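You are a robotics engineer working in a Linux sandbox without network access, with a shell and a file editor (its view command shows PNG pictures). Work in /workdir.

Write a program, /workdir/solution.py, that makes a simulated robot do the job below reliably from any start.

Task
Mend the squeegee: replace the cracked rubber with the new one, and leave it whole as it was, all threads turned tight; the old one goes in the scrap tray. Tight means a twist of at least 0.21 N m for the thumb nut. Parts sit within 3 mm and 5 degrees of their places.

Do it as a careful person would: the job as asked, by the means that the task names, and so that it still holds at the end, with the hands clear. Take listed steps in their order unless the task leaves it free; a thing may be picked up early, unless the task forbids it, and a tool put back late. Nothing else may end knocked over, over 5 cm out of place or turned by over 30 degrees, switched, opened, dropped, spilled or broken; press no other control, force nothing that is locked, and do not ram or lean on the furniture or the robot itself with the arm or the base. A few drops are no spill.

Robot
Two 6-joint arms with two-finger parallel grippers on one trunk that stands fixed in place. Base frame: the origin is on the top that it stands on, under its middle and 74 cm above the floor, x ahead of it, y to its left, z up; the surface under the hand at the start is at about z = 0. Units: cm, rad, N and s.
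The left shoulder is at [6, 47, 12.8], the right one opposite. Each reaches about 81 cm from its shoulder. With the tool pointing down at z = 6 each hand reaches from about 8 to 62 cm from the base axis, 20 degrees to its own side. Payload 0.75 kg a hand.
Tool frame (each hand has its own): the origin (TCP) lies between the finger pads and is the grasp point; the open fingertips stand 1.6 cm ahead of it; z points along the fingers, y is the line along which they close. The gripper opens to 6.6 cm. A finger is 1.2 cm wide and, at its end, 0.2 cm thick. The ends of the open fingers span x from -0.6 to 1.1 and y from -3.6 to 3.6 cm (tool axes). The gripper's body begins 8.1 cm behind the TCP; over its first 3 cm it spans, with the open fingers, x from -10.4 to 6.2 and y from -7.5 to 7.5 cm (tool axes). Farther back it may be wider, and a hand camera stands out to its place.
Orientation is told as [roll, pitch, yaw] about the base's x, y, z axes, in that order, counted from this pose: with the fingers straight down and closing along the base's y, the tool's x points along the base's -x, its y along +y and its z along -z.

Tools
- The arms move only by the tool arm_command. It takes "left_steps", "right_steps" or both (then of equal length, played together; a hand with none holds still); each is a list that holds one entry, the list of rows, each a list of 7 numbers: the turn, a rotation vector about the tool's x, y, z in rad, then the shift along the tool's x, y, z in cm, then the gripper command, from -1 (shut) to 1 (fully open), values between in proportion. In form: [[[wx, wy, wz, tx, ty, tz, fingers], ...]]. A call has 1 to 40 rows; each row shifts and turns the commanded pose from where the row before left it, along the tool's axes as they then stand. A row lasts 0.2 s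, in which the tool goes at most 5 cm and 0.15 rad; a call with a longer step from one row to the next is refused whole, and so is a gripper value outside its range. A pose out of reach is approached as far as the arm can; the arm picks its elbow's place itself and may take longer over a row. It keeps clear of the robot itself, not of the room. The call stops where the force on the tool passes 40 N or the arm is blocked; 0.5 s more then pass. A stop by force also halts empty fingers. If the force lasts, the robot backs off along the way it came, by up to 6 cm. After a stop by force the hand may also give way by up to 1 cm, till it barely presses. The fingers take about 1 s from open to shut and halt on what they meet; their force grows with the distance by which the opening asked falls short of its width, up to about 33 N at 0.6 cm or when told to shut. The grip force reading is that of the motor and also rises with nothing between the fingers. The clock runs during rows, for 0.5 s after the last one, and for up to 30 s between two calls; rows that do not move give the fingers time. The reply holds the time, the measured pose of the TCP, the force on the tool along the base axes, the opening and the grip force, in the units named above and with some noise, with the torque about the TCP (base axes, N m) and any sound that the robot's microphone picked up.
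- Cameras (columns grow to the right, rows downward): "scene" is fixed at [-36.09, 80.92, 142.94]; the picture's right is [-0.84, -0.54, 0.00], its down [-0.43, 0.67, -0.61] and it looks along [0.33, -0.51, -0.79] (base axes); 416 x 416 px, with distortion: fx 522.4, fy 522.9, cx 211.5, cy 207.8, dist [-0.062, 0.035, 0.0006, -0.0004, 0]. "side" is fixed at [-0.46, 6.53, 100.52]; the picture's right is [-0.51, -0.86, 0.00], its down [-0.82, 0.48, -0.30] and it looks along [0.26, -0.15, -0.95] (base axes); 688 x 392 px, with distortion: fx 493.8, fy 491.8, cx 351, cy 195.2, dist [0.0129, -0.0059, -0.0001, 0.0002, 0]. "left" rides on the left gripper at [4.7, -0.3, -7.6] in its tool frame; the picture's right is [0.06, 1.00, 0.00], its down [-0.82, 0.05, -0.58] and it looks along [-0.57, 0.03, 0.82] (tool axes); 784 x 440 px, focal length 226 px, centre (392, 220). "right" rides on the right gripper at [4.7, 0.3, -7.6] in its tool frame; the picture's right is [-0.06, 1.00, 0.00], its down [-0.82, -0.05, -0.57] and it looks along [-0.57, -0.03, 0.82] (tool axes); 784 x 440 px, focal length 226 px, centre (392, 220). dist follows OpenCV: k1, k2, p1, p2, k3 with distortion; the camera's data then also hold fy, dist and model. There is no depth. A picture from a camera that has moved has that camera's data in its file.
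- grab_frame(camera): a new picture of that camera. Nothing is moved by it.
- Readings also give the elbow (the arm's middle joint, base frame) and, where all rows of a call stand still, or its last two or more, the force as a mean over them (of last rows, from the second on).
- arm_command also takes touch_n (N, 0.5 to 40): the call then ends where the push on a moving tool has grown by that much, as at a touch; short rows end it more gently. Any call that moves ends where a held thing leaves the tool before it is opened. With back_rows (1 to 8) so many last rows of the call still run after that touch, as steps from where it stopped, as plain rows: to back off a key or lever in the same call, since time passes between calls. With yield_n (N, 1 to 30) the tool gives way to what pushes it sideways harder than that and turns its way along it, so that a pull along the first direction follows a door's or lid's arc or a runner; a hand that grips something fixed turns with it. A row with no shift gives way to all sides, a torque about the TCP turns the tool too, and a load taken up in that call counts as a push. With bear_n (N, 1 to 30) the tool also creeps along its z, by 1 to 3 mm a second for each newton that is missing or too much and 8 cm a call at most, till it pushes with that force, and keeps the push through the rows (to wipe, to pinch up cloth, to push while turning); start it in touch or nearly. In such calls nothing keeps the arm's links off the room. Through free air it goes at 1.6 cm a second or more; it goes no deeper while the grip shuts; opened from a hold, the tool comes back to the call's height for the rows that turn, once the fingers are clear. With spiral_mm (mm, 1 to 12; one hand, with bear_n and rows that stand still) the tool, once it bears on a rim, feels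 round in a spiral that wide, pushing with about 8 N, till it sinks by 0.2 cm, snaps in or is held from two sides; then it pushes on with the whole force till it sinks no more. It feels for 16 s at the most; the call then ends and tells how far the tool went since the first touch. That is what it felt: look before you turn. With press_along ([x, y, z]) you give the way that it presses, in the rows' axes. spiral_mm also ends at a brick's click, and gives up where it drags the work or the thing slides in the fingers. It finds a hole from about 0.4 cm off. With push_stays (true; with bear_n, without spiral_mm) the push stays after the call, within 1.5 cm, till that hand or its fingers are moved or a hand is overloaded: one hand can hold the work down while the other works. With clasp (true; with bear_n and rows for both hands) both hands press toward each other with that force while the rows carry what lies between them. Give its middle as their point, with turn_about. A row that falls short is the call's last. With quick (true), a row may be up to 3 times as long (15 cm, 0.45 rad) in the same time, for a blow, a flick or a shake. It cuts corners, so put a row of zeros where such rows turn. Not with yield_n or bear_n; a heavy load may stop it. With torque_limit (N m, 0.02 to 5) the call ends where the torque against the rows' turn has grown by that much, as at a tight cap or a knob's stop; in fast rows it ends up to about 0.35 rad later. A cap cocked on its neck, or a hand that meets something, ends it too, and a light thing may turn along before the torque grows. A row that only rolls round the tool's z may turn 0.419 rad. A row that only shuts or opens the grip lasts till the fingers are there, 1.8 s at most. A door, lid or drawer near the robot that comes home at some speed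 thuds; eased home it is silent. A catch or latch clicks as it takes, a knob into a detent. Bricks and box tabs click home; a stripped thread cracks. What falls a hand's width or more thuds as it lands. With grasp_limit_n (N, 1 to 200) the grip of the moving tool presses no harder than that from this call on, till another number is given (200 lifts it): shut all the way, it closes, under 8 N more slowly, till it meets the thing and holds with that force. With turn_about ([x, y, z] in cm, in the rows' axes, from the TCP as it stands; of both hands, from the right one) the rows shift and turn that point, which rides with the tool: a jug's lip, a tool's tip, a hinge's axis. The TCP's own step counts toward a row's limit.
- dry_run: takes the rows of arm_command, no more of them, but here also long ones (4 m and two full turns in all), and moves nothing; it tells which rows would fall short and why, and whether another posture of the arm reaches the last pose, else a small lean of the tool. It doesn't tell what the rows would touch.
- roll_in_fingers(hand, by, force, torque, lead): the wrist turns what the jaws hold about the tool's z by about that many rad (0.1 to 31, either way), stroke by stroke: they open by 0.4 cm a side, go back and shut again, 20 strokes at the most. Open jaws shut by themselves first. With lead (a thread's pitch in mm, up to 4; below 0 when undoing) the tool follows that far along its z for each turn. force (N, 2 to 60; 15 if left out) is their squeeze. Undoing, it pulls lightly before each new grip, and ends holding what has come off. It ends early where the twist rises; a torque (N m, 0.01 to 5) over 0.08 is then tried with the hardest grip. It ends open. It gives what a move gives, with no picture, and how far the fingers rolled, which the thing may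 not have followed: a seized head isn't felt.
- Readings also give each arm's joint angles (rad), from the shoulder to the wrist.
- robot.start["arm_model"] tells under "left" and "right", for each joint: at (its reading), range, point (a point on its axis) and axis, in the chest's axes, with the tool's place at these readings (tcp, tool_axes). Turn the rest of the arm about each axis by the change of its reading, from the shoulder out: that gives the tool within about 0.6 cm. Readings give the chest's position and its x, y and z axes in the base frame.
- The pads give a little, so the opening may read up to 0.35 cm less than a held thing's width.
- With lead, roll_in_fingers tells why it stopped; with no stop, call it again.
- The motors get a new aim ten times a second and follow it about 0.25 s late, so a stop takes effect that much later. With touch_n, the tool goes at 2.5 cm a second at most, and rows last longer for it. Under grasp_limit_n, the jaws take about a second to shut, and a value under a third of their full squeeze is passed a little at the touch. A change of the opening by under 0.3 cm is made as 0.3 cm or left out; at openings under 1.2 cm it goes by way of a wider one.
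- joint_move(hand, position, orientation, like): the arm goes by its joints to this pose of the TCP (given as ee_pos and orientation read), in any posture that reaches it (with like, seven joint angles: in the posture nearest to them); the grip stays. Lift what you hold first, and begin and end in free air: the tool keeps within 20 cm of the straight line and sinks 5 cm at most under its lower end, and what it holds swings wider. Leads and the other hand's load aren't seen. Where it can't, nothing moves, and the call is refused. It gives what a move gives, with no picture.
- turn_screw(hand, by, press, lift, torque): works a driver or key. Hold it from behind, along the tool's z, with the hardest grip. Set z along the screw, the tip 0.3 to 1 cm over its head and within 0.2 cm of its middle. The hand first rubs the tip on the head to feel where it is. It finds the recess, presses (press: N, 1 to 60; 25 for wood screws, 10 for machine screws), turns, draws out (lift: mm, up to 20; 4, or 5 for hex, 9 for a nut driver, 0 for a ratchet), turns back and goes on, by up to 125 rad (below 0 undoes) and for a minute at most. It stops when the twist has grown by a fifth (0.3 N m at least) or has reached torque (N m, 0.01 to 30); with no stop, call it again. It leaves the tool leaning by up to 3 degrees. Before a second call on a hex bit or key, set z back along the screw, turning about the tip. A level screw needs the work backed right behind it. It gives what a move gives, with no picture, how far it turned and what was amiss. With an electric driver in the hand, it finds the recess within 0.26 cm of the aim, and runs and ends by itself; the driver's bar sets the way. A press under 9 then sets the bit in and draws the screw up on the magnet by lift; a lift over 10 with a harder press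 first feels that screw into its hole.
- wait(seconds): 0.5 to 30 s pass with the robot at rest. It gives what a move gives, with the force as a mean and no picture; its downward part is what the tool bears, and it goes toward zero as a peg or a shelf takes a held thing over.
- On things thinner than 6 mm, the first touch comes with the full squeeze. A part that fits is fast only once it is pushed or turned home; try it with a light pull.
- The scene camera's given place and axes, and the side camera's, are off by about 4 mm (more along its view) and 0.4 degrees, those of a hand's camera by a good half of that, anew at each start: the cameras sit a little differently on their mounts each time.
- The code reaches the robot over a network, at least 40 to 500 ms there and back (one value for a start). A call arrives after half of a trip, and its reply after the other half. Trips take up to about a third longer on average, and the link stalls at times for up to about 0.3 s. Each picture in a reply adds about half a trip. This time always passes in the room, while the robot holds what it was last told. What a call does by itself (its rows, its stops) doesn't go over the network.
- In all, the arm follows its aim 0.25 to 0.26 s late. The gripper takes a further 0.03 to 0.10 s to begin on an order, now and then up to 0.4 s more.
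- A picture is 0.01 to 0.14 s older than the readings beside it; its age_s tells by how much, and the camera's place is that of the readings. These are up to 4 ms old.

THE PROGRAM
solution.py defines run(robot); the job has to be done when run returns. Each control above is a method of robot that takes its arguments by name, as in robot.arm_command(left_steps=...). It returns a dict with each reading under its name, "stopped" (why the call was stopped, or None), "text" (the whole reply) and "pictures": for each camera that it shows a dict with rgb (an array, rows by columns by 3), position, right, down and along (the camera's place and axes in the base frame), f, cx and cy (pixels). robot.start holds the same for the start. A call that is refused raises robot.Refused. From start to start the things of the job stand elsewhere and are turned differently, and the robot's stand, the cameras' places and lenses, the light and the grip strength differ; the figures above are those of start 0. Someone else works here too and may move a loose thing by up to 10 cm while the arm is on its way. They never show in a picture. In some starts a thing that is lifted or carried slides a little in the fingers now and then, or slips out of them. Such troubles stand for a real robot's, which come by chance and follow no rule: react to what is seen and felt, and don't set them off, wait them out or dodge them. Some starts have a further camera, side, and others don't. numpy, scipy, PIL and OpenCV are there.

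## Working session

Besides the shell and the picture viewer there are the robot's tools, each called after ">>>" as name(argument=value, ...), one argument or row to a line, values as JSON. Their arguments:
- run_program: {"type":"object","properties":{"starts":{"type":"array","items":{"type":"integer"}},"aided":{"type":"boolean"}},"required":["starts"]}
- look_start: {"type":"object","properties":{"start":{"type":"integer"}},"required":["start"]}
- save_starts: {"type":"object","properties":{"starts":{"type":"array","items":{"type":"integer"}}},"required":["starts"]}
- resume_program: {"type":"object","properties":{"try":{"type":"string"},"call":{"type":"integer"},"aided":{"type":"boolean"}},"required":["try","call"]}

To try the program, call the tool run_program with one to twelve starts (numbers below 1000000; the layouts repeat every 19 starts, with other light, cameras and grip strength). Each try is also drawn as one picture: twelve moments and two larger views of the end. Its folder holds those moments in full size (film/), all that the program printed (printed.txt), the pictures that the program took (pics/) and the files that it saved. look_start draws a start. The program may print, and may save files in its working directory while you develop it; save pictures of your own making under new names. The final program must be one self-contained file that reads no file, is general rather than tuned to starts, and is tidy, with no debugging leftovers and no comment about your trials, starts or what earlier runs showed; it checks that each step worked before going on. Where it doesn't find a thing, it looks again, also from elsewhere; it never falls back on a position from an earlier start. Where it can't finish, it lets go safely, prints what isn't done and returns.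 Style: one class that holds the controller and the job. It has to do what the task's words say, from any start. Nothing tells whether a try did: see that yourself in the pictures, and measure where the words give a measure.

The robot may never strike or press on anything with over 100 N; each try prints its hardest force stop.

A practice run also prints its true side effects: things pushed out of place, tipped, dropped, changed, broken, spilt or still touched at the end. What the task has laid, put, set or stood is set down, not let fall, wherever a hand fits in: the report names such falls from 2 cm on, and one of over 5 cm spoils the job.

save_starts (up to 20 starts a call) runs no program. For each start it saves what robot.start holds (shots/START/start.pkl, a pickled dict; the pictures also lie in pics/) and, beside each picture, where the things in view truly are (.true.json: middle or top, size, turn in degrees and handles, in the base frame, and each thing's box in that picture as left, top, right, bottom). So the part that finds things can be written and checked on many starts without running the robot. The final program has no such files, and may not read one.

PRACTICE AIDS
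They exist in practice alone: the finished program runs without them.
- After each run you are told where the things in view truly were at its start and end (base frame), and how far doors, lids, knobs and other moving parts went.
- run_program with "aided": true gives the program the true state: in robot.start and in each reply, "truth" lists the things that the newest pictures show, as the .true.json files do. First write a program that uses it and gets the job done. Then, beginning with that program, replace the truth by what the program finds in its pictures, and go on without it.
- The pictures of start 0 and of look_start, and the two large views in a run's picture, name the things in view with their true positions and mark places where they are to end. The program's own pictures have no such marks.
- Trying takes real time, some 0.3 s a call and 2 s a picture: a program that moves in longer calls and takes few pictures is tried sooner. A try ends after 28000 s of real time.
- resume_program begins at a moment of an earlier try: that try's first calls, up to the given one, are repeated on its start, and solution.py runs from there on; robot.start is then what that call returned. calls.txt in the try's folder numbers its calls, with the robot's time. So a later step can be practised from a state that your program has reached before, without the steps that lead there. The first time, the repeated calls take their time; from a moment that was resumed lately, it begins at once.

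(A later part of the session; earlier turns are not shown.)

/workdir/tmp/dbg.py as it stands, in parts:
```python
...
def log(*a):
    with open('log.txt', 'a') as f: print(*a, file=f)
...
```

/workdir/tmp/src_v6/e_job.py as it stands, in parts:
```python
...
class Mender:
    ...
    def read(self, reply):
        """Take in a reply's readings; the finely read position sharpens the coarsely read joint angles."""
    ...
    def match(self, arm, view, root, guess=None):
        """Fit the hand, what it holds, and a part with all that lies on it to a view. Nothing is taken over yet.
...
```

>>> run_program(
  starts=[120,121,122,123,124,125,126,127,128,129,130,131],
  aided=true,
)

```text
start 120: the program ran to its end; ended at 605 s after 360 calls; force stops 0; side effects: none; picture: runs/031_start120/film.png
truly, at the start (base frame, cm): squeegee handle middle [20.6, -2.9, 2.2], turned -62.0 degrees; new rubber middle [16.8, -23.1, 0.5], turned 30.0 degrees; clamp strip middle [17.7, -4.4, 2.2], turned -62.0 degrees; thumb nut middle [15.4, 0.0, 3.3], turned -62.0 degrees; thumb nut middle [20.1, -8.8, 3.3], turned -62.0 degrees; cracked rubber middle [16.5, -5.0, 1.4], turned -62.0 degrees; scrap top [16.0, 24.3, 0.4], turned -81.0 degrees; squeegee leaflet middle [50.5, 8.6, 13.3], turned -83.0 degrees; scrap tray middle [16.0, 24.3, 1.3], turned -81.0 degrees
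truly, at the end (base frame, cm): squeegee handle middle [20.4, -2.7, 2.2], turned -64.0 degrees; new rubber middle [16.2, -4.7, 1.4], turned -64.0 degrees; clamp strip middle [18.1, 0.5, 2.1], turned -64.0 degrees; thumb nut middle [12.4, -14.7, 0.8], turned 23.0 degrees; thumb nut middle [29.3, -14.7, 0.8], turned -1.0 degrees; cracked rubber middle [15.7, 24.3, 0.9], turned -81.0 degrees; scrap top [16.0, 24.2, 0.4], turned -81.0 degrees; scrap tray middle [16.0, 24.2, 1.3], turned -81.0 degrees
Trouble: the clamp strip doesn't show where it should be.
Trouble: the clamp strip has been moved.
Trouble: the left arm was stopped (stopped in row 8 (left hand): the held thing left the tool; the commanded pose is now the measured one).
Trouble: the clamp strip isn't where it was.
Trouble: the clamp strip isn't where it was.
Trouble: the clamp strip isn't where it was.
Trouble: the clamp strip doesn't show where it should be.
Trouble: the clamp strip doesn't show where it should be.
Trouble: the clamp strip doesn't show where it should be.
Not done: pick up the clamp strip; fit the clamp strip; fit the first thumb nut; screw down the first thumb nut; fit the second thumb nut; screw down the second thumb nut; tighten again the first thumb nut; tighten again the second thumb nut; check the squeegee; check the scrap tray.

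start 121: the program ran to its end; ended at 752 s after 448 calls; force stops 0; side effects: none; picture: runs/031_start121/film.png
truly, at the start (base frame, cm): squeegee handle middle [14.8, -4.0, 2.2], turned -101.0 degrees; new rubber middle [16.3, -24.1, 0.5], turned -29.0 degrees; clamp strip middle [11.7, -3.4, 2.2], turned -101.0 degrees; thumb nut middle [12.6, 1.5, 3.3], turned -101.0 degrees; thumb nut middle [10.7, -8.3, 3.3], turned -101.0 degrees; cracked rubber middle [10.3, -3.1, 1.4], turned -101.0 degrees; scrap top [22.1, 22.0, 0.4], turned -76.0 degrees; squeegee leaflet middle [49.3, -7.2, 13.3], turned -89.0 degrees; scrap tray middle [22.1, 22.0, 1.3], turned -76.0 degrees
truly, at the end (base frame, cm): squeegee handle middle [15.3, -3.5, 2.2], turned -102.0 degrees; new rubber middle [16.3, -24.1, 0.5], turned -29.0 degrees; clamp strip middle [28.5, -34.1, 0.4], turned -101.0 degrees; thumb nut middle [24.3, -11.4, 0.8], turned -78.0 degrees; thumb nut middle [25.2, -17.8, 0.8], turned -16.0 degrees; cracked rubber middle [34.1, 32.8, 0.5], turned -64.0 degrees; scrap top [22.4, 22.1, 0.4], turned -76.0 degrees; scrap tray middle [22.4, 22.1, 1.3], turned -76.0 degrees
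Trouble: the left arm was stopped (stopped in row 8 (left hand): the held thing left the tool; the commanded pose is now the measured one).
Trouble: the left arm was stopped (stopped in row 3 (left hand): the held thing left the tool; the commanded pose is now the measured one).
Trouble: the left arm was stopped (stopped in row 4 (left hand): the held thing left the tool; the commanded pose is now the measured one).
Trouble: the left arm was stopped (stopped in row 3 (left hand): the held thing left the tool; the commanded pose is now the measured one).
Trouble: the left arm was stopped (stopped in row 6 (left hand): the held thing left the tool; the commanded pose is now the measured one).
Trouble: the left arm was stopped (stopped in row 4 (left hand): the held thing left the tool; the commanded pose is now the measured one).
Not done: scrap the cracked rubber; fit the new rubber; fit the clamp strip; fit the first thumb nut; screw down the first thumb nut; fit the second thumb nut; screw down the second thumb nut; tighten again the first thumb nut; tighten again the second thumb nut; check the squeegee; check the scrap tray.

start 122: the program ran to its end; ended at 1009 s after 665 calls; force stops 0; side effects: none; picture: runs/031_start122/film.png
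truly, at the start (base frame, cm): squeegee handle middle [24.5, -2.5, 2.2], turned -101.0 degrees; new rubber middle [42.0, 4.4, 0.5], turned -56.0 degrees; clamp strip middle [21.3, -1.9, 2.2], turned -101.0 degrees; thumb nut middle [22.2, 3.1, 3.3], turned -101.0 degrees; thumb nut middle [20.4, -6.8, 3.3], turned -101.0 degrees; cracked rubber middle [20.0, -1.6, 1.4], turned -101.0 degrees; scrap top [26.1, 27.3, 0.4], turned -92.0 degrees; scrap tray middle [26.1, 27.3, 1.3], turned -92.0 degrees; squeegee leaflet middle [61.9, -4.1, 13.3], turned -90.0 degrees
truly, at the end (base frame, cm): squeegee handle middle [24.9, -4.0, 2.2], turned -106.0 degrees; new rubber middle [20.5, -2.8, 1.3], turned -106.0 degrees; clamp strip middle [21.8, -3.2, 2.2], turned -105.0 degrees; thumb nut middle [23.1, 1.7, 3.3], turned 117.0 degrees; thumb nut middle [20.4, -7.9, 3.3], turned 174.0 degrees; cracked rubber middle [26.2, 27.4, 0.9], turned -91.0 degrees; scrap top [26.1, 27.3, 0.4], turned -92.0 degrees; scrap tray middle [26.1, 27.3, 1.3], turned -92.0 degrees
The squeegee is mended.

start 123: the program ran to its end; ended at 1285 s after 665 calls; force stops 0; side effects: none; picture: runs/031_start123/film.png
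truly, at the start (base frame, cm): squeegee handle middle [22.7, -9.4, 2.2], turned -86.0 degrees; new rubber middle [39.5, -5.2, 0.5], turned 129.0 degrees; clamp strip middle [19.5, -9.6, 2.2], turned -86.0 degrees; thumb nut middle [19.2, -4.6, 3.3], turned -86.0 degrees; thumb nut middle [19.8, -14.6, 3.3], turned -86.0 degrees; cracked rubber middle [18.1, -9.7, 1.4], turned -86.0 degrees; scrap top [29.7, 16.9, 0.4], turned 153.0 degrees; scrap tray middle [29.7, 16.9, 1.3], turned 153.0 degrees; squeegee leaflet middle [63.2, 18.4, 13.3], turned -94.0 degrees
truly, at the end (base frame, cm): squeegee handle middle [11.4, 1.2, 2.2], turned 107.0 degrees; new rubber middle [15.8, 2.7, 1.3], turned 107.0 degrees; clamp strip middle [14.6, 2.2, 2.2], turned 107.0 degrees; thumb nut middle [16.0, -2.6, 3.3], turned -150.0 degrees; thumb nut middle [13.0, 7.0, 3.3], turned 117.0 degrees; cracked rubber middle [29.6, 16.5, 0.9], turned 153.0 degrees; scrap top [29.7, 16.9, 0.4], turned 153.0 degrees; scrap tray middle [29.7, 16.9, 1.3], turned 153.0 degrees
Trouble: the right arm was stopped (stopped in row 6 (right hand): the held thing left the tool; the commanded pose is now the measured one).
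Trouble: the first thumb nut doesn't show where it should be.
Trouble: the right arm was stopped (stopped in row 8 (right hand): the held thing left the tool; the commanded pose is now the measured one).
Trouble: the squeegee has been moved.
Trouble: the squeegee isn't where it was.
Trouble: the squeegee has been moved.
Trouble: the squeegee has been moved.
The squeegee is mended.

start 124: the program ran to its end; ended at 969 s after 631 calls; force stops 0; side effects: none; picture: runs/031_start124/film.png
truly, at the start (base frame, cm): squeegee handle middle [19.6, -28.0, 2.2], turned -94.0 degrees; new rubber middle [54.4, -36.1, 0.5], turned -172.0 degrees; clamp strip middle [16.4, -27.8, 2.2], turned -94.0 degrees; thumb nut middle [16.7, -22.8, 3.3], turned -94.0 degrees; thumb nut middle [16.0, -32.8, 3.3], turned -94.0 degrees; cracked rubber middle [15.0, -27.7, 1.4], turned -94.0 degrees; scrap top [31.4, 17.5, 0.4], turned -100.0 degrees; scrap tray middle [31.4, 17.5, 1.3], turned -100.0 degrees
truly, at the end (base frame, cm): squeegee handle middle [20.0, -27.6, 2.2], turned -95.0 degrees; new rubber middle [15.5, -27.3, 1.3], turned -95.0 degrees; clamp strip middle [16.8, -27.4, 2.2], turned -95.0 degrees; thumb nut middle [17.3, -22.3, 3.3], turned -123.0 degrees; thumb nut middle [16.3, -32.3, 3.3], turned -13.0 degrees; cracked rubber middle [31.3, 17.6, 0.9], turned -100.0 degrees; scrap top [31.4, 17.5, 0.4], turned -100.0 degrees; scrap tray middle [31.4, 17.5, 1.3], turned -100.0 degrees
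The squeegee is mended.

start 125: the program ran to its end; ended at 1045 s after 628 calls; force stops 0; side effects: none; picture: runs/031_start125/film.png
truly, at the start (base frame, cm): squeegee handle middle [21.8, 1.4, 2.2], turned -109.0 degrees; new rubber middle [22.0, -23.3, 0.5], turned 175.0 degrees; clamp strip middle [18.7, 2.4, 2.2], turned -109.0 degrees; thumb nut middle [20.3, 7.1, 3.3], turned -109.0 degrees; thumb nut middle [17.1, -2.3, 3.3], turned -109.0 degrees; cracked rubber middle [17.4, 2.9, 1.4], turned -109.0 degrees; scrap top [26.7, 30.2, 0.4], turned -76.0 degrees; squeegee leaflet middle [49.7, -3.9, 13.3], turned -81.0 degrees; scrap tray middle [26.7, 30.2, 1.3], turned -76.0 degrees
truly, at the end (base frame, cm): squeegee handle middle [22.7, 1.9, 2.2], turned -113.0 degrees; new rubber middle [18.5, 3.8, 1.3], turned -113.0 degrees; clamp strip middle [19.7, 3.2, 2.2], turned -113.0 degrees; thumb nut middle [21.7, 7.8, 3.3], turned -116.0 degrees; thumb nut middle [17.7, -1.4, 3.3], turned -120.0 degrees; cracked rubber middle [26.6, 29.9, 0.9], turned -76.0 degrees; scrap top [26.8, 30.1, 0.4], turned -76.0 degrees; scrap tray middle [26.8, 30.1, 1.3], turned -76.0 degrees
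The squeegee is mended.

start 126: the program ran to its end; ended at 1193 s after 707 calls; force stops 0; side effects: none; picture: runs/031_start126/film.png
truly, at the start (base frame, cm): squeegee handle middle [35.6, -19.6, 2.2], turned -125.0 degrees; new rubber middle [22.5, -41.4, 0.5], turned -58.0 degrees; clamp strip middle [32.9, -17.8, 2.2], turned -125.0 degrees; thumb nut middle [35.8, -13.7, 3.3], turned -125.0 degrees; thumb nut middle [30.1, -21.9, 3.3], turned -125.0 degrees; cracked rubber middle [31.8, -17.0, 1.4], turned -125.0 degrees; scrap top [29.3, 21.7, 0.4], turned -102.0 degrees; scrap tray middle [29.3, 21.7, 1.3], turned -102.0 degrees; squeegee leaflet middle [61.6, -18.9, 13.3], turned -82.0 degrees
truly, at the end (base frame, cm): squeegee handle middle [36.1, -20.5, 2.2], turned -128.0 degrees; new rubber middle [32.5, -17.6, 1.3], turned -128.0 degrees; clamp strip middle [33.7, -18.4, 2.2], turned -128.0 degrees; thumb nut middle [36.6, -14.5, 3.3], turned -172.0 degrees; thumb nut middle [30.5, -22.4, 3.3], turned 169.0 degrees; cracked rubber middle [29.1, 21.4, 0.9], turned -102.0 degrees; scrap top [29.3, 21.6, 0.4], turned -102.0 degrees; scrap tray middle [29.3, 21.6, 1.3], turned -102.0 degrees; squeegee leaflet middle [61.6, -18.9, 13.3], turned -82.0 degrees
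Trouble: the second thumb nut doesn't show where it should be.
Trouble: the second thumb nut has been moved.
Trouble: the right arm was stopped (stopped in row 9 (right hand): the held thing left the tool; the commanded pose is now the measured one).
The squeegee is mended.

start 127: the program ran to its end; ended at 1070 s after 648 calls; force stops 0; side effects: none; picture: runs/031_start127/film.png
truly, at the start (base frame, cm): squeegee handle middle [21.4, -16.3, 2.2], turned -99.0 degrees; new rubber middle [26.6, -36.1, 0.5], turned -142.0 degrees; clamp strip middle [18.1, -15.8, 2.2], turned -99.0 degrees; thumb nut middle [18.9, -10.9, 3.3], turned -99.0 degrees; thumb nut middle [17.4, -20.8, 3.3], turned -99.0 degrees; cracked rubber middle [16.8, -15.6, 1.4], turned -99.0 degrees; scrap top [22.6, 8.9, 0.4], turned -106.0 degrees; squeegee leaflet middle [54.7, -23.7, 13.3], turned -101.0 degrees; lid middle [62.0, 74.0, 8.1], turned -80.0 degrees; empty brown ink tub middle [62.0, 74.0, 4.1], turned -80.0 degrees
truly, at the end (base frame, cm): squeegee handle middle [20.5, -16.3, 2.2], turned -114.0 degrees; new rubber middle [16.3, -14.4, 1.3], turned -114.0 degrees; clamp strip middle [17.5, -15.0, 2.2], turned -114.0 degrees; thumb nut middle [19.5, -10.4, 3.3], turned -118.0 degrees; thumb nut middle [15.5, -19.6, 3.3], turned -145.0 degrees; cracked rubber middle [22.7, 8.9, 0.9], turned -106.0 degrees; scrap top [22.6, 8.9, 0.4], turned -106.0 degrees; squeegee leaflet middle [54.7, -23.7, 13.3], turned -101.0 degrees; scrap tray middle [22.6, 8.9, 1.3], turned -106.0 degrees; lid middle [62.0, 74.0, 8.1], turned -80.0 degrees
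Trouble: the right arm was stopped (stopped in row 9 (right hand): the held thing left the tool; the commanded pose is now the measured one).
The squeegee is mended.

start 128: the program ran to its end; ended at 1024 s after 642 calls; force stops 0; side effects: none; picture: runs/031_start128/film.png
truly, at the start (base frame, cm): squeegee handle middle [16.1, 5.0, 2.2], turned -68.0 degrees; new rubber middle [29.3, -34.0, 0.5], turned 52.0 degrees; clamp strip middle [13.1, 3.8, 2.2], turned -68.0 degrees; thumb nut middle [11.2, 8.5, 3.3], turned -68.0 degrees; thumb nut middle [15.0, -0.8, 3.3], turned -68.0 degrees; cracked rubber middle [11.8, 3.3, 1.4], turned -68.0 degrees; scrap top [32.6, 30.3, 0.4], turned -101.0 degrees; scrap tray middle [32.6, 30.3, 1.3], turned -101.0 degrees; squeegee leaflet middle [52.9, -7.1, 13.3], turned -80.0 degrees
truly, at the end (base frame, cm): squeegee handle middle [16.2, 4.2, 2.2], turned -75.0 degrees; new rubber middle [11.7, 2.9, 1.3], turned -75.0 degrees; clamp strip middle [13.1, 3.5, 2.2], turned -75.0 degrees; thumb nut middle [11.7, 8.2, 3.3], turned -130.0 degrees; thumb nut middle [14.3, -1.4, 3.3], turned -92.0 degrees; cracked rubber middle [32.5, 30.1, 0.9], turned -101.0 degrees; scrap top [32.6, 30.3, 0.4], turned -101.0 degrees; scrap tray middle [32.6, 30.3, 1.3], turned -101.0 degrees
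The squeegee is mended.

start 129: the program ran to its end; ended at 1021 s after 657 calls; force stops 0; side effects: none; picture: runs/031_start129/film.png
truly, at the start (base frame, cm): squeegee handle middle [26.4, 7.5, 2.2], turned -144.0 degrees; new rubber middle [26.3, -18.3, 0.5], turned 127.0 degrees; clamp strip middle [24.6, 10.1, 2.2], turned -144.0 degrees; thumb nut middle [28.6, 13.0, 3.3], turned -144.0 degrees; thumb nut middle [20.5, 7.2, 3.3], turned -144.0 degrees; cracked rubber middle [23.7, 11.2, 1.4], turned -144.0 degrees; scrap top [24.1, 34.2, 0.4], turned -106.0 degrees; squeegee leaflet middle [52.9, -5.9, 13.3], turned -92.0 degrees; scrap tray middle [24.1, 34.2, 1.3], turned -106.0 degrees
truly, at the end (base frame, cm): squeegee handle middle [26.7, 7.4, 2.2], turned -153.0 degrees; new rubber middle [24.7, 11.5, 1.3], turned 27.0 degrees; clamp strip middle [25.3, 10.4, 2.2], turned -153.0 degrees; thumb nut middle [29.7, 12.6, 3.3], turned -152.0 degrees; thumb nut middle [20.8, 8.1, 3.3], turned -99.0 degrees; cracked rubber middle [24.0, 34.4, 0.9], turned -106.0 degrees; scrap top [23.9, 34.5, 0.4], turned -106.0 degrees; scrap tray middle [23.9, 34.5, 1.3], turned -106.0 degrees
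Trouble: the left arm was stopped (stopped in row 6 (left hand): the held thing left the tool; the commanded pose is now the measured one).
The squeegee is mended.

start 130: the program ran to its end; ended at 967 s after 603 calls; force stops 0; side effects: none; picture: runs/031_start130/film.png
truly, at the start (base frame, cm): squeegee handle middle [33.8, 2.5, 2.2], turned -78.0 degrees; new rubber middle [54.6, -17.1, 0.5], turned -123.0 degrees; clamp strip middle [30.6, 1.9, 2.2], turned -78.0 degrees; thumb nut middle [29.6, 6.8, 3.3], turned -78.0 degrees; thumb nut middle [31.6, -3.0, 3.3], turned -78.0 degrees; cracked rubber middle [29.2, 1.6, 1.4], turned -78.0 degrees; scrap top [28.5, 26.5, 0.4], turned -87.0 degrees; scrap tray middle [28.5, 26.5, 1.3], turned -87.0 degrees; squeegee leaflet middle [57.5, 16.2, 13.3], turned -86.0 degrees
truly, at the end (base frame, cm): squeegee handle middle [34.2, 2.2, 2.2], turned -84.0 degrees; new rubber middle [29.6, 1.7, 1.3], turned -84.0 degrees; clamp strip middle [31.0, 1.9, 2.2], turned -84.0 degrees; thumb nut middle [30.5, 6.9, 3.3], turned -66.0 degrees; thumb nut middle [31.4, -3.1, 3.3], turned -51.0 degrees; cracked rubber middle [28.3, 26.4, 0.9], turned -87.0 degrees; scrap top [28.5, 26.4, 0.4], turned -87.0 degrees; scrap tray middle [28.5, 26.4, 1.3], turned -87.0 degrees; squeegee leaflet middle [57.5, 16.2, 13.3], turned -86.0 degrees
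The squeegee is mended.

start 131: the program ran to its end; ended at 1117 s after 700 calls; force stops 0; side effects: none; picture: runs/031_start131/film.png
truly, at the start (base frame, cm): squeegee handle middle [21.3, -9.9, 2.2], turned -134.0 degrees; new rubber middle [23.6, -33.5, 0.5], turned -102.0 degrees; clamp strip middle [19.0, -7.6, 2.2], turned -134.0 degrees; thumb nut middle [22.4, -4.1, 3.3], turned -134.0 degrees; thumb nut middle [15.5, -11.2, 3.3], turned -134.0 degrees; cracked rubber middle [18.0, -6.7, 1.4], turned -134.0 degrees; scrap top [23.1, 16.0, 0.4], turned -106.0 degrees; squeegee leaflet middle [45.5, -4.8, 13.3], turned -89.0 degrees; scrap tray middle [23.1, 16.0, 1.3], turned -106.0 degrees
truly, at the end (base frame, cm): squeegee handle middle [21.6, -11.6, 2.2], turned -146.0 degrees; new rubber middle [19.1, -7.7, 1.3], turned -146.0 degrees; clamp strip middle [19.9, -8.8, 2.2], turned -146.0 degrees; thumb nut middle [23.9, -6.1, 3.3], turned -118.0 degrees; thumb nut middle [15.6, -11.6, 3.3], turned -172.0 degrees; cracked rubber middle [23.1, 16.0, 0.9], turned -106.0 degrees; scrap top [23.1, 16.0, 0.4], turned -106.0 degrees; scrap tray middle [23.1, 16.0, 1.3], turned -106.0 degrees
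The squeegee is mended.
```

```bash
cd /workdir; for r in 120 121 123 129; do echo "--- $r"; grep -nE "^!!|^== (unscrew|take_off|deliver|screw_down|inspect|lose|find|turn_over)" runs/031_start$r/log.txt | cut -c1-110; done; cat tmp/lg.sh
```

```text
--- 120
7:== find tray @4
25:== find new @8
46:== find handle @13
69:== unscrew nut0 @17
351:== unscrew nut1 @103
622:== take_off strip @189
725:== deliver old @211
871:== deliver new @242
1070:== deliver strip @281
1103:!! TROUBLE in approach the clamp strip doesn't show where it should be
1107:== deliver strip @288
1127:!! TROUBLE in approach the clamp strip has been moved
1129:== deliver strip @291
1203:!! TROUBLE in peek the left arm was stopped (stopped in row 8 (left hand): the held thing left the tool; 
1205:== lose strip @306
1207:== find strip @307
1245:== take_off strip @315
1263:!! TROUBLE in approach the clamp strip isn't where it was
1265:== find strip @318
1284:== take_off strip @320
1304:!! TROUBLE in approach the clamp strip isn't where it was
1306:== find strip @324
1327:== take_off strip @327
1345:!! TROUBLE in approach the clamp strip isn't where it was
1347:== find strip @330
1366:== take_off strip @332
1402:!! TROUBLE in approach the clamp strip doesn't show where it should be
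1406:== take_off strip @341
1442:!! TROUBLE in approach the clamp strip doesn't show where it should be
1446:== take_off strip @350
1482:!! TROUBLE in approach the clamp strip doesn't show where it should be
--- 121
7:== find tray @4
25:== find new @8
46:== find handle @13
69:== unscrew nut0 @17
356:== unscrew nut1 @102
641:== take_off strip @193
748:== deliver old @217
872:!! TROUBLE in set_down the left arm was stopped (stopped in row 8 (left hand): the held thing left the too
874:== lose old @241
878:== find old @243
903:== take_off old @245
1008:== deliver old @267
1057:!! TROUBLE in deliver the left arm was stopped (stopped in row 3 (left hand): the held thing left the too
1059:== lose old @277
1063:== find old @279
1080:== take_off old @281
1185:== deliver old @303
1234:!! TROUBLE in deliver the left arm was stopped (stopped in row 4 (left hand): the held thing left the too
1236:== lose old @313
1240:== find old @315
1257:== take_off old @317
1362:== deliver old @339
1411:!! TROUBLE in deliver the left arm was stopped (stopped in row 3 (left hand): the held thing left the too
1413:== lose old @349
1417:== find old @351
1434:== take_off old @353
1539:== deliver old @375
1588:!! TROUBLE in deliver the left arm was stopped (stopped in row 6 (left hand): the held thing left the too
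1590:== lose old @385
1594:== find old @387
1611:== take_off old @389
1716:== deliver old @411
1765:!! TROUBLE in deliver the left arm was stopped (stopped in row 4 (left hand): the held thing left the too
1767:== lose old @421
1771:== find old @423
1788:== take_off old @425
--- 123
7:== find tray @4
25:== find new @8
46:== find handle @13
69:== unscrew nut0 @17
310:!! TROUBLE in set_down the right arm was stopped (stopped in row 6 (right hand): the held thing left the t
312:== lose nut0 @90
314:== find nut0 @91
332:== unscrew nut0 @93
419:!! TROUBLE in unscrew the first thumb nut doesn't show where it should be
423:== unscrew nut0 @111
540:== unscrew nut1 @136
803:== take_off strip @218
858:!! TROUBLE in take_off the right arm was stopped (stopped in row 8 (right hand): the held thing left the t
860:== lose strip @228
864:== find strip @230
881:== take_off strip @233
978:== deliver old @256
1000:!! TROUBLE in approach the squeegee has been moved
1002:== deliver old @259
1134:== deliver new @283
1313:== deliver strip @317
1494:== deliver nut0 @349
1590:!! TROUBLE in peek the squeegee isn't where it was
1627:== find handle @376
1648:== deliver nut0 @379
1671:!! TROUBLE in deliver the squeegee has been moved
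1673:== deliver nut0 @382
1904:== screw_down nut0 @425
2122:== deliver nut1 @505
2327:== screw_down nut1 @540
2541:== screw_down nut0 @612
2611:== screw_down nut1 @628
2683:== inspect handle @648
2708:!! TROUBLE in inspect the squeegee has been moved
2710:== inspect handle @653
2788:== inspect tray @660
--- 129
7:== find tray @4
25:== find new @8
46:== find handle @13
71:== unscrew nut0 @18
344:== unscrew nut1 @99
603:== take_off strip @180
708:== deliver old @203
840:== deliver new @227
941:== deliver new @251
1051:!! TROUBLE in slip_on the left arm was stopped (stopped in row 6 (left hand): the held thing left the too
1053:== lose new @273
1055:== find new @274
1072:== take_off new @276
1162:== deliver new @298
1313:== deliver strip @328
1534:== deliver nut0 @370
1738:== screw_down nut0 @405
1959:== deliver nut1 @487
2168:== screw_down nut1 @524
2387:== screw_down nut0 @601
2457:== screw_down nut1 @618
2537:== inspect handle @645
2615:== inspect tray @652
#!/bin/bash
# lg.sh run from to [pattern to drop]
awk -v a=$2 -v b=$3 '/^#[0-9]+ /{n=substr($1,2)+0} n>=a && n<=b' /workdir/runs/$1/log.txt | grep -vE "${4:-TRUE}" | cut -c1-210
```

```bash
cd /workdir; tmp/lg.sh 031_start121 228 243 "TRUE (thumb|clamp|new|squee)|     to " | cut -c1-190; echo ......; tmp/lg.sh 031_start121 258 278 "TRUE (thumb|clamp|new|squee|scrap)|     to " | cut -c1-190
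```

```text
#228 t=407.1 l 5  pos [11.31, -2.31, 2.94] q6 -0.337 F [-0.3, 5.8, -1.2] Tz 0.02 gap 6.59 0.0   
#229 t=408.7 l 5  pos [11.15, -2.57, 3.06] q6 -0.332 F [0.3, -8.7, 1.9] Tz 0.04 gap 6.59 0.0   
#230 t=410.6 l 5  pos [11.18, -2.39, 2.92] q6 -0.335 F [0.6, 1.4, 0.2] Tz -0.02 gap 6.59 0.2   
#231 t=412.1 l 3  pos [11.15, -2.31, 2.93] q6 -0.335 F [0.6, -5.9, 5.0] Tz -0.02 gap 5.21 32.6   
#232 t=414.9 l 11  pos [11.08, -1.97, 6.28] q6 -0.34 F [-0.7, 6.8, -6.5] Tz -0.03 gap 5.21 32.3   
#233 grab left
      TRUE cracked rubber [10.9, -2.5, 4.7] -102.0 2 [4.0, 5.4]
      TRUE scrap tray [22.1, 22.0, 1.3] -76.0 0 [0.0, 2.5]
   fit left  {'old': '63/89+55/57'} tool [ 0.  0.  0. -0.  0.  0.]
       old left [-0.08, 0.19, 1.82, -179.71, 0.25, -179.81]
== peek left old tray .. @233
#234 grab left
      TRUE cracked rubber [10.9, -2.5, 4.7] -102.0 2 [4.0, 5.4]
      TRUE scrap tray [22.1, 22.0, 1.3] -76.0 0 [0.0, 2.5]
#235 t=417.5 l 6  pos [11.17, -1.78, 8.4] q6 -0.349 F [0.4, -2.8, -3.4] Tz 0.02 gap 5.21 33.1   
#236 t=420.8 l 13  pos [16.36, 28.22, 9.44] q6 -0.319 F [2.3, -6.5, 0.0] Tz 0.04 gap 5.21 32.7   
#237 grab left
      TRUE cracked rubber [16.4, 27.8, 7.6] -76.0 1 [7.0, 8.3]
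      TRUE scrap tray [22.1, 22.0, 1.3] -76.0 0 [0.0, 2.5]
   fit left  {'old': '67/89+52/57'} tool [ 0.  0.  0.  0.  0. -0.]
       old left [-0.07, 0.18, 1.81, 179.82, 0.32, -179.77]
== sight left tray @237
#238 grab left
      TRUE cracked rubber [16.4, 27.8, 7.6] -76.0 1 [7.0, 8.3]
      TRUE scrap tray [22.1, 22.0, 1.3] -76.0 0 [0.0, 2.5]
   fit tray  {'old': '68/89+53/57', 'tray': '22/24+31/37'} tool [ 0.11 -0.09  0.04  0.    0.    0.01]
   fit tray guess0 {'old': '68/89+53/57', 'tray': '22/24+32/38'} tool [-0.1   0.09  0.03  0.    0.   -0.  ]
       old left [-0.07, 0.18, 1.8, 179.88, 0.33, -179.8]
       tray None [22.26, 22.02, 0.0, 0.01, -0.02, 102.6]
   -> True
== set_down left old .. tray @238
#239 t=423.7 l 7  pos [21.83, 22.31, 9.19] q6 -0.374 F [-2.6, 1.9, -2.4] Tz 0.02 gap 5.21 32.2   
#240 grab left
      TRUE cracked rubber [21.9, 21.9, 7.4] -76.0 1 [6.9, 7.9]
      TRUE scrap tray [22.1, 22.0, 1.3] -76.0 0 [0.0, 2.5]
   fit left  {'old': '71/88+57/57'} tool [ 0.  0.  0. -0. -0. -0.]
       old left [-0.06, 0.17, 1.78, 179.99, 0.02, -179.82]
#241 t=426.5 l 8  pos [22.02, 22.17, 3.79] q6 -0.372 F [0.4, -0.9, 1.0] Tz 0.04 gap 0.0 25.7 STOP stopped in row 8 (left hand): the held thing left the tool; the commanded pose is now the me
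!! TROUBLE in set_down the left arm was stopped (stopped in row 8 (left hand): the held thing left the tool; the commanded pose is now the measured one)
== recover @241
== lose old @241
#242 t=428.0 l 3  pos [22.02, 22.18, 3.78] q6 -0.372 F [0.8, -1.1, -0.2] Tz 0.04 gap 1.11 0.0   
#243 t=430.3 l 8  pos [21.93, 22.38, 9.04] q6 -0.365 F [-1.7, 3.6, -2.0] Tz -0.01 gap 1.11 0.1   
== find old @243
......
#258 grab side
   -> [34.0, 30.0, 0.0, 0.0, 0.0, -78.35]
== set_down left old .. @258
#259 t=456.7 l 6  pos [22.7, 22.19, 9.48] q6 -0.4 F [-0.8, -0.8, -2.8] Tz -0.01 gap 5.21 32.8   
#260 t=459.0 l 8  pos [33.56, 30.12, 9.32] q6 -0.846 F [2.1, -2.0, -0.8] Tz 0.03 gap 5.21 32.5   
#261 grab left
      TRUE cracked rubber [33.6, 29.9, 7.4] -77.0 1 [6.9, 8.0]
   fit left  {'old': '68/86+49/57'} tool [ 0.  0.  0. -0.  0.  0.]
       old left [0.03, 0.18, 1.82, -179.81, -0.26, -179.63]
#262 t=461.8 l 8  pos [33.53, 30.09, 3.65] q6 -0.846 F [-2.1, 1.6, -2.4] Tz -0.01 gap 5.21 31.8   
#263 t=463.8 l 7  pos [33.73, 30.14, 2.37] q6 -0.841 F [-0.2, 1.7, -4.2] Tz 0.03 gap 5.21 32.4   
#264 t=465.1 l 2  pos [33.72, 30.09, 2.38] q6 -0.852 F [1.8, -0.8, -1.5] Tz -0.03 gap 5.21 32.1   
#265 t=466.6 l 3  pos [33.71, 30.07, 2.41] q6 -0.85 F [-0.4, 0.9, -1.2] Tz 0.0 gap 6.59 0.1   
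#266 t=469.1 l 9  pos [33.59, 30.07, 9.47] q6 -0.831 F [-0.9, -0.7, -0.7] Tz -0.02 gap 6.59 0.2   
#267 grab left
      TRUE cracked rubber [33.7, 29.8, 0.5] -77.0 0 [0.0, 0.9]
   fit old  {'old': '78/109+57/58'} tool [-0.11  0.07 -0.24 -0.   -0.01 -0.  ]
       old None [34.09, 29.76, -0.0, 0.0, 0.01, -78.1]
== deliver old @267
== plan old .. @267
   -> left 4.92 cost 0.0 0.0 True
== approach left old 4.920070996154805 .. @267
#268 t=470.7 l 3  pos [33.6, 30.05, 9.47] q6 -0.833 F [1.3, -1.7, 1.1] Tz 0.02 gap 6.59 0.0   
#269 t=472.6 l 6  pos [33.6, 31.58, 13.54] q6 -0.873 F [3.3, -0.2, 0.4] Tz -0.05 gap 6.59 0.0   
== sight left old @269
#270 grab left
      TRUE cracked rubber [33.7, 29.8, 0.5] -77.0 0 [0.0, 0.9]
   fit old  {'old': '84/120+76/76'} tool [ 0.04  0.03 -0.09 -0.   -0.   -0.  ]
   fit old guess0 {'old': '85/120+76/76'} tool [ 0.05  0.01 -0.09 -0.   -0.   -0.  ]
   fit old guess0 {'old': '84/120+37/76'} tool [ 0.05  0.01 -0.08 -0.   -0.   -0.  ]
       old None [34.1, 29.72, -0.0, 0.0, 0.02, -78.07]
   -> True
#271 t=474.9 l 6  pos [33.76, 29.97, 9.11] q6 -0.831 F [-1.9, 2.2, -3.7] Tz -0.01 gap 6.59 0.0   
#272 t=477.0 l 7  pos [33.83, 29.94, 5.93] q6 -0.843 F [-1.5, 1.1, -3.0] Tz -0.01 gap 6.59 0.0   
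#273 grab left
      TRUE cracked rubber [33.7, 29.8, 0.5] -77.0 0 [0.0, 0.9]
   fit old  {'old': '75/105+58/58'} tool [-0.02 -0.04 -0.06  0.    0.    0.  ]
       old None [34.11, 29.74, -0.0, 0.01, 0.01, -78.02]
#274 t=479.4 l 7  pos [33.85, 29.99, 2.41] q6 -0.838 F [-4.9, 1.7, -2.4] Tz -0.06 gap 6.59 0.0   
#275 grab left
      TRUE cracked rubber [33.7, 29.8, 0.5] -77.0 0 [0.0, 0.9]
   fit old  {'old': '70/101+57/58'} tool [ 0.02 -0.06 -0.06  0.    0.    0.  ]
       old None [34.08, 29.78, -0.0, 0.02, 0.01, -78.01]
#276 t=481.4 l 3  pos [33.86, 29.98, 2.44] q6 -0.838 F [-2.4, 1.0, 0.9] Tz 0.02 gap 5.21 32.0   
#277 t=483.1 l 12  pos [33.92, 30.05, 3.59] q6 -0.838 F [2.0, -1.4, 2.1] Tz 0.03 gap 0.0 21.9 STOP stopped in row 3 (left hand): the held thing left the tool; the commanded pose is now the m
!! TROUBLE in deliver the left arm was stopped (stopped in row 3 (left hand): the held thing left the tool; the commanded pose is now the measured one)
== recover @277
== lose old @277
#278 t=484.6 l 3  pos [33.92, 30.06, 3.59] q6 -0.838 F [2.0, -0.5, 0.6] Tz 0.02 gap 1.11 0.0   
```

```bash
cd /workdir; tmp/lg.sh 031_start121 279 316 "TRUE (thumb|clamp|new|squee|scrap)|     to |fit " | cut -c1-150
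```

```text
#279 t=486.9 l 8  pos [33.8, 30.09, 9.03] q6 -0.836 F [1.3, -0.3, 0.2] Tz 0.02 gap 1.11 0.1   
== find old @279
#280 t=490.8 l 16  pos [32.53, 29.83, 13.45] q6 0.764 F [1.4, -1.1, 0.9] Tz -0.02 gap 1.11 0.0   
== sight left old @280
#281 grab left
      TRUE cracked rubber [33.7, 29.8, 0.5] -78.0 0 [0.0, 0.9]
       old None [33.79, 29.82, -0.0, 0.01, 0.01, -78.58]
   -> True
== take_off old @281
== plan old .. @281
   -> left 1.77 cost 0.2 0.0 True
== approach left old 1.7701173752446575 .. @281
#282 t=493.1 l 3  pos [32.57, 29.73, 13.44] q6 0.763 F [1.5, -1.9, -0.6] Tz 0.0 gap 6.59 0.0   
#283 t=497.0 l 16  pos [33.77, 28.53, 13.48] q6 2.328 F [-0.2, -0.2, 0.7] Tz 0.01 gap 6.59 0.1   
== sight left old @283
#284 grab left
      TRUE cracked rubber [33.7, 29.8, 0.5] -78.0 0 [0.0, 0.9]
       old None [33.72, 29.71, -0.0, 0.0, -0.03, -78.89]
   -> True
#285 t=499.9 l 6  pos [33.63, 29.86, 9.1] q6 2.295 F [1.2, -1.0, -1.5] Tz -0.02 gap 6.59 0.1   
#286 t=501.9 l 7  pos [33.48, 29.8, 5.82] q6 2.295 F [-1.2, 0.6, -2.2] Tz 0.04 gap 6.59 0.1   
#287 grab left
      TRUE cracked rubber [33.7, 29.8, 0.5] -78.0 0 [0.0, 0.9]
       old None [33.74, 29.7, -0.0, -0.0, -0.09, -78.89]
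#288 t=504.4 l 7  pos [33.6, 29.96, 2.33] q6 2.3 F [-0.3, 0.4, -0.7] Tz 0.01 gap 6.59 0.1   
#289 grab left
      TRUE cracked rubber [33.7, 29.8, 0.5] -78.0 0 [0.0, 0.9]
       old None [33.75, 29.71, -0.0, -0.01, -0.11, -78.91]
#290 t=506.3 l 3  pos [33.62, 29.94, 2.33] q6 2.3 F [2.9, -2.6, 0.4] Tz -0.03 gap 5.21 33.1   
#291 t=509.4 l 12  pos [33.53, 29.93, 7.59] q6 2.304 F [3.5, -1.4, -1.9] Tz 0.0 gap 5.21 32.7   
#292 grab left
      TRUE cracked rubber [33.5, 29.8, 5.7] -78.0 0 [5.2, 6.1]
       old left [0.07, 0.17, 1.86, 179.28, 0.28, 0.35]
== free_spot left old () @292
#293 grab scene
#294 grab side
   -> [44.0, 32.0, 0.0, 0.0, 0.0, -79.06]
== set_down left old .. @294
#295 t=512.6 l 6  pos [33.57, 29.94, 9.18] q6 2.302 F [3.9, -3.2, 0.3] Tz -0.04 gap 5.21 32.8   
#296 t=514.7 l 7  pos [43.91, 32.09, 9.09] q6 2.131 F [-0.1, 0.4, -0.9] Tz -0.05 gap 5.21 32.3   
#297 grab left
      TRUE cracked rubber [44.0, 32.0, 7.2] -78.0 1 [6.6, 7.8]
       old left [0.06, 0.17, 1.9, 179.46, 0.07, 0.31]
#298 t=517.3 l 8  pos [43.86, 31.97, 3.37] q6 2.135 F [-3.3, 0.9, -2.6] Tz 0.01 gap 5.21 32.5   
#299 t=519.4 l 7  pos [43.97, 32.04, 2.36] q6 2.129 F [-6.0, 2.6, -2.1] Tz 0.02 gap 5.21 32.9   
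#300 t=520.4 l 2  pos [43.98, 32.02, 2.37] q6 2.124 F [-3.6, 0.1, -0.5] Tz -0.06 gap 5.21 32.4   
#301 t=521.9 l 3  pos [44.0, 32.0, 2.39] q6 2.122 F [-4.4, 0.6, -1.5] Tz -0.02 gap 6.59 0.1   
#302 t=524.4 l 9  pos [44.02, 31.92, 8.89] q6 2.124 F [-3.0, 0.4, -3.2] Tz 0.02 gap 6.59 0.0   
#303 grab left
      TRUE cracked rubber [44.0, 31.9, 0.5] -78.0 0 [0.0, 0.9]
       old None [43.92, 31.93, 0.0, -0.0, -0.01, -79.35]
== deliver old @303
== plan old .. @303
   -> left 1.76 cost 0.0 0.0 True
== approach left old 1.756738821797388 .. @303
#304 t=526.0 l 3  pos [44.04, 31.92, 8.92] q6 2.124 F [-0.8, 0.0, -2.4] Tz 0.0 gap 6.59 0.0   
#305 t=527.9 l 6  pos [44.07, 30.43, 13.46] q6 2.147 F [2.8, -0.9, 1.0] Tz -0.01 gap 6.59 0.0   
== sight left old @305
#306 grab left
      TRUE cracked rubber [44.0, 31.9, 0.5] -78.0 0 [0.0, 0.9]
       old None [43.89, 31.96, 0.0, -0.0, -0.02, -79.45]
   -> True
#307 t=530.2 l 6  pos [43.7, 31.99, 9.18] q6 2.114 F [-4.6, 2.7, -2.2] Tz -0.03 gap 6.59 0.2   
#308 t=532.5 l 7  pos [43.67, 32.03, 5.83] q6 2.115 F [-1.0, 0.7, -1.5] Tz 0.0 gap 6.59 0.1   
#309 grab left
      TRUE cracked rubber [44.0, 31.9, 0.5] -78.0 0 [0.0, 0.9]
       old None [43.89, 31.96, 0.0, -0.0, -0.02, -79.45]
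#310 t=534.9 l 7  pos [43.82, 31.86, 2.39] q6 2.119 F [-4.3, 0.7, -1.7] Tz -0.04 gap 6.59 0.0   
#311 grab left
      TRUE cracked rubber [44.0, 31.9, 0.5] -78.0 0 [0.0, 0.9]
       old None [43.94, 31.96, 0.0, -0.0, -0.02, -79.45]
#312 t=536.7 l 3  pos [43.79, 31.85, 2.41] q6 2.119 F [-0.1, 0.0, 0.4] Tz -0.02 gap 5.21 33.6   
#313 t=538.5 l 12  pos [43.88, 31.76, 3.76] q6 2.119 F [-1.5, -0.1, -0.4] Tz -0.05 gap 0.0 25.9 STOP stopped in row 4 (left hand): the held thing left
!! TROUBLE in deliver the left arm was stopped (stopped in row 4 (left hand): the held thing left the tool; the commanded pose is now the measured one
== recover @313
== lose old @313
#314 t=539.9 l 3  pos [43.89, 31.76, 3.77] q6 2.119 F [-2.5, 0.5, -1.6] Tz 0.02 gap 1.11 0.0   
#315 t=542.1 l 8  pos [43.79, 31.73, 8.99] q6 2.122 F [1.7, -0.5, -0.6] Tz 0.02 gap 1.11 0.0   
== find old @315
#316 t=546.1 l 16  pos [42.42, 31.48, 13.5] q6 0.569 F [3.5, -2.0, 1.0] Tz -0.01 gap 1.11 0.1   
== sight left old @316
```

```bash
cd /workdir; cat > tmp/slips.py <<'E'
import re,glob,sys
for f in sorted(glob.glob('/workdir/runs/0[23]*/log.txt')):
    L=open(f).read().split('\n'); out=[]; part=None; t0=None; held=False; step=''
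    for l in L:
        m=re.match(r'== (unscrew|take_off|deliver|screw_down|turn_over) (\w+)',l)
        if m: step=m.group(1); part=m.group(2)
        m=re.match(r'#(\d+) t=([\d.]+) (\w) \d+ .*pos \[.*?, .*?, (.*?)\].* gap ([\d.]+) ([\d.]+)',l)
        if not m: continue
        t,gap,force=float(m.group(2)),float(m.group(5)),float(m.group(6))
        if 'left the tool' in l or 'held thing' in l: out.append(f'**{t-t0:.0f}s z{float(m.group(4))-z0:.1f}**'); held=False; continue
        if force>20 and gap>1 and not held:
            held=True; t0=t; z0=float(m.group(4))
            if step in('take_off','deliver','turn_over'): out.append(f'{step[0]}:{part}')
        if force<5 and m.group(3): held=False
    if any('**' in o for o in out): print(f.split('/')[-2],' '.join(out))
E
python tmp/slips.py; ls -d runs/0[23]*/ | wc -l
```

```text
026_start102 t:strip d:old d:new d:strip d:nut0 d:nut1 **3s z5.3** t:nut1 d:nut1
026_start118 t:strip d:old d:new **10s z6.7** t:new **11s z0.4** t:new d:new d:strip d:nut0 **3s z5.3** t:nut0 d:nut0 **7s z6.8** t:nut0 d:nut0 d:nut1
031_start120 t:strip d:old d:new d:strip **8s z6.7**
031_start121 t:strip d:old **14s z0.9** t:old d:old **2s z1.1** t:old d:old **2s z1.3** t:old d:old **2s z1.1** t:old d:old **3s z3.1** t:old d:old **2s z1.5** t:old
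031_start123 **14s z3.2** **6s z-0.3** t:strip **3s z3.1** t:strip d:old d:new d:strip d:nut0 d:nut0 d:nut1
031_start126 t:strip d:old d:old d:new d:strip d:nut0 d:nut1 **3s z4.8** t:nut1 t:nut1 t:nut1 d:nut1
031_start127 t:strip d:old d:new d:strip **3s z4.1** t:strip d:strip d:nut0 d:nut1
031_start129 t:strip d:old d:new d:new **15s z7.0** t:new d:new d:strip d:nut0 d:nut1
32
```

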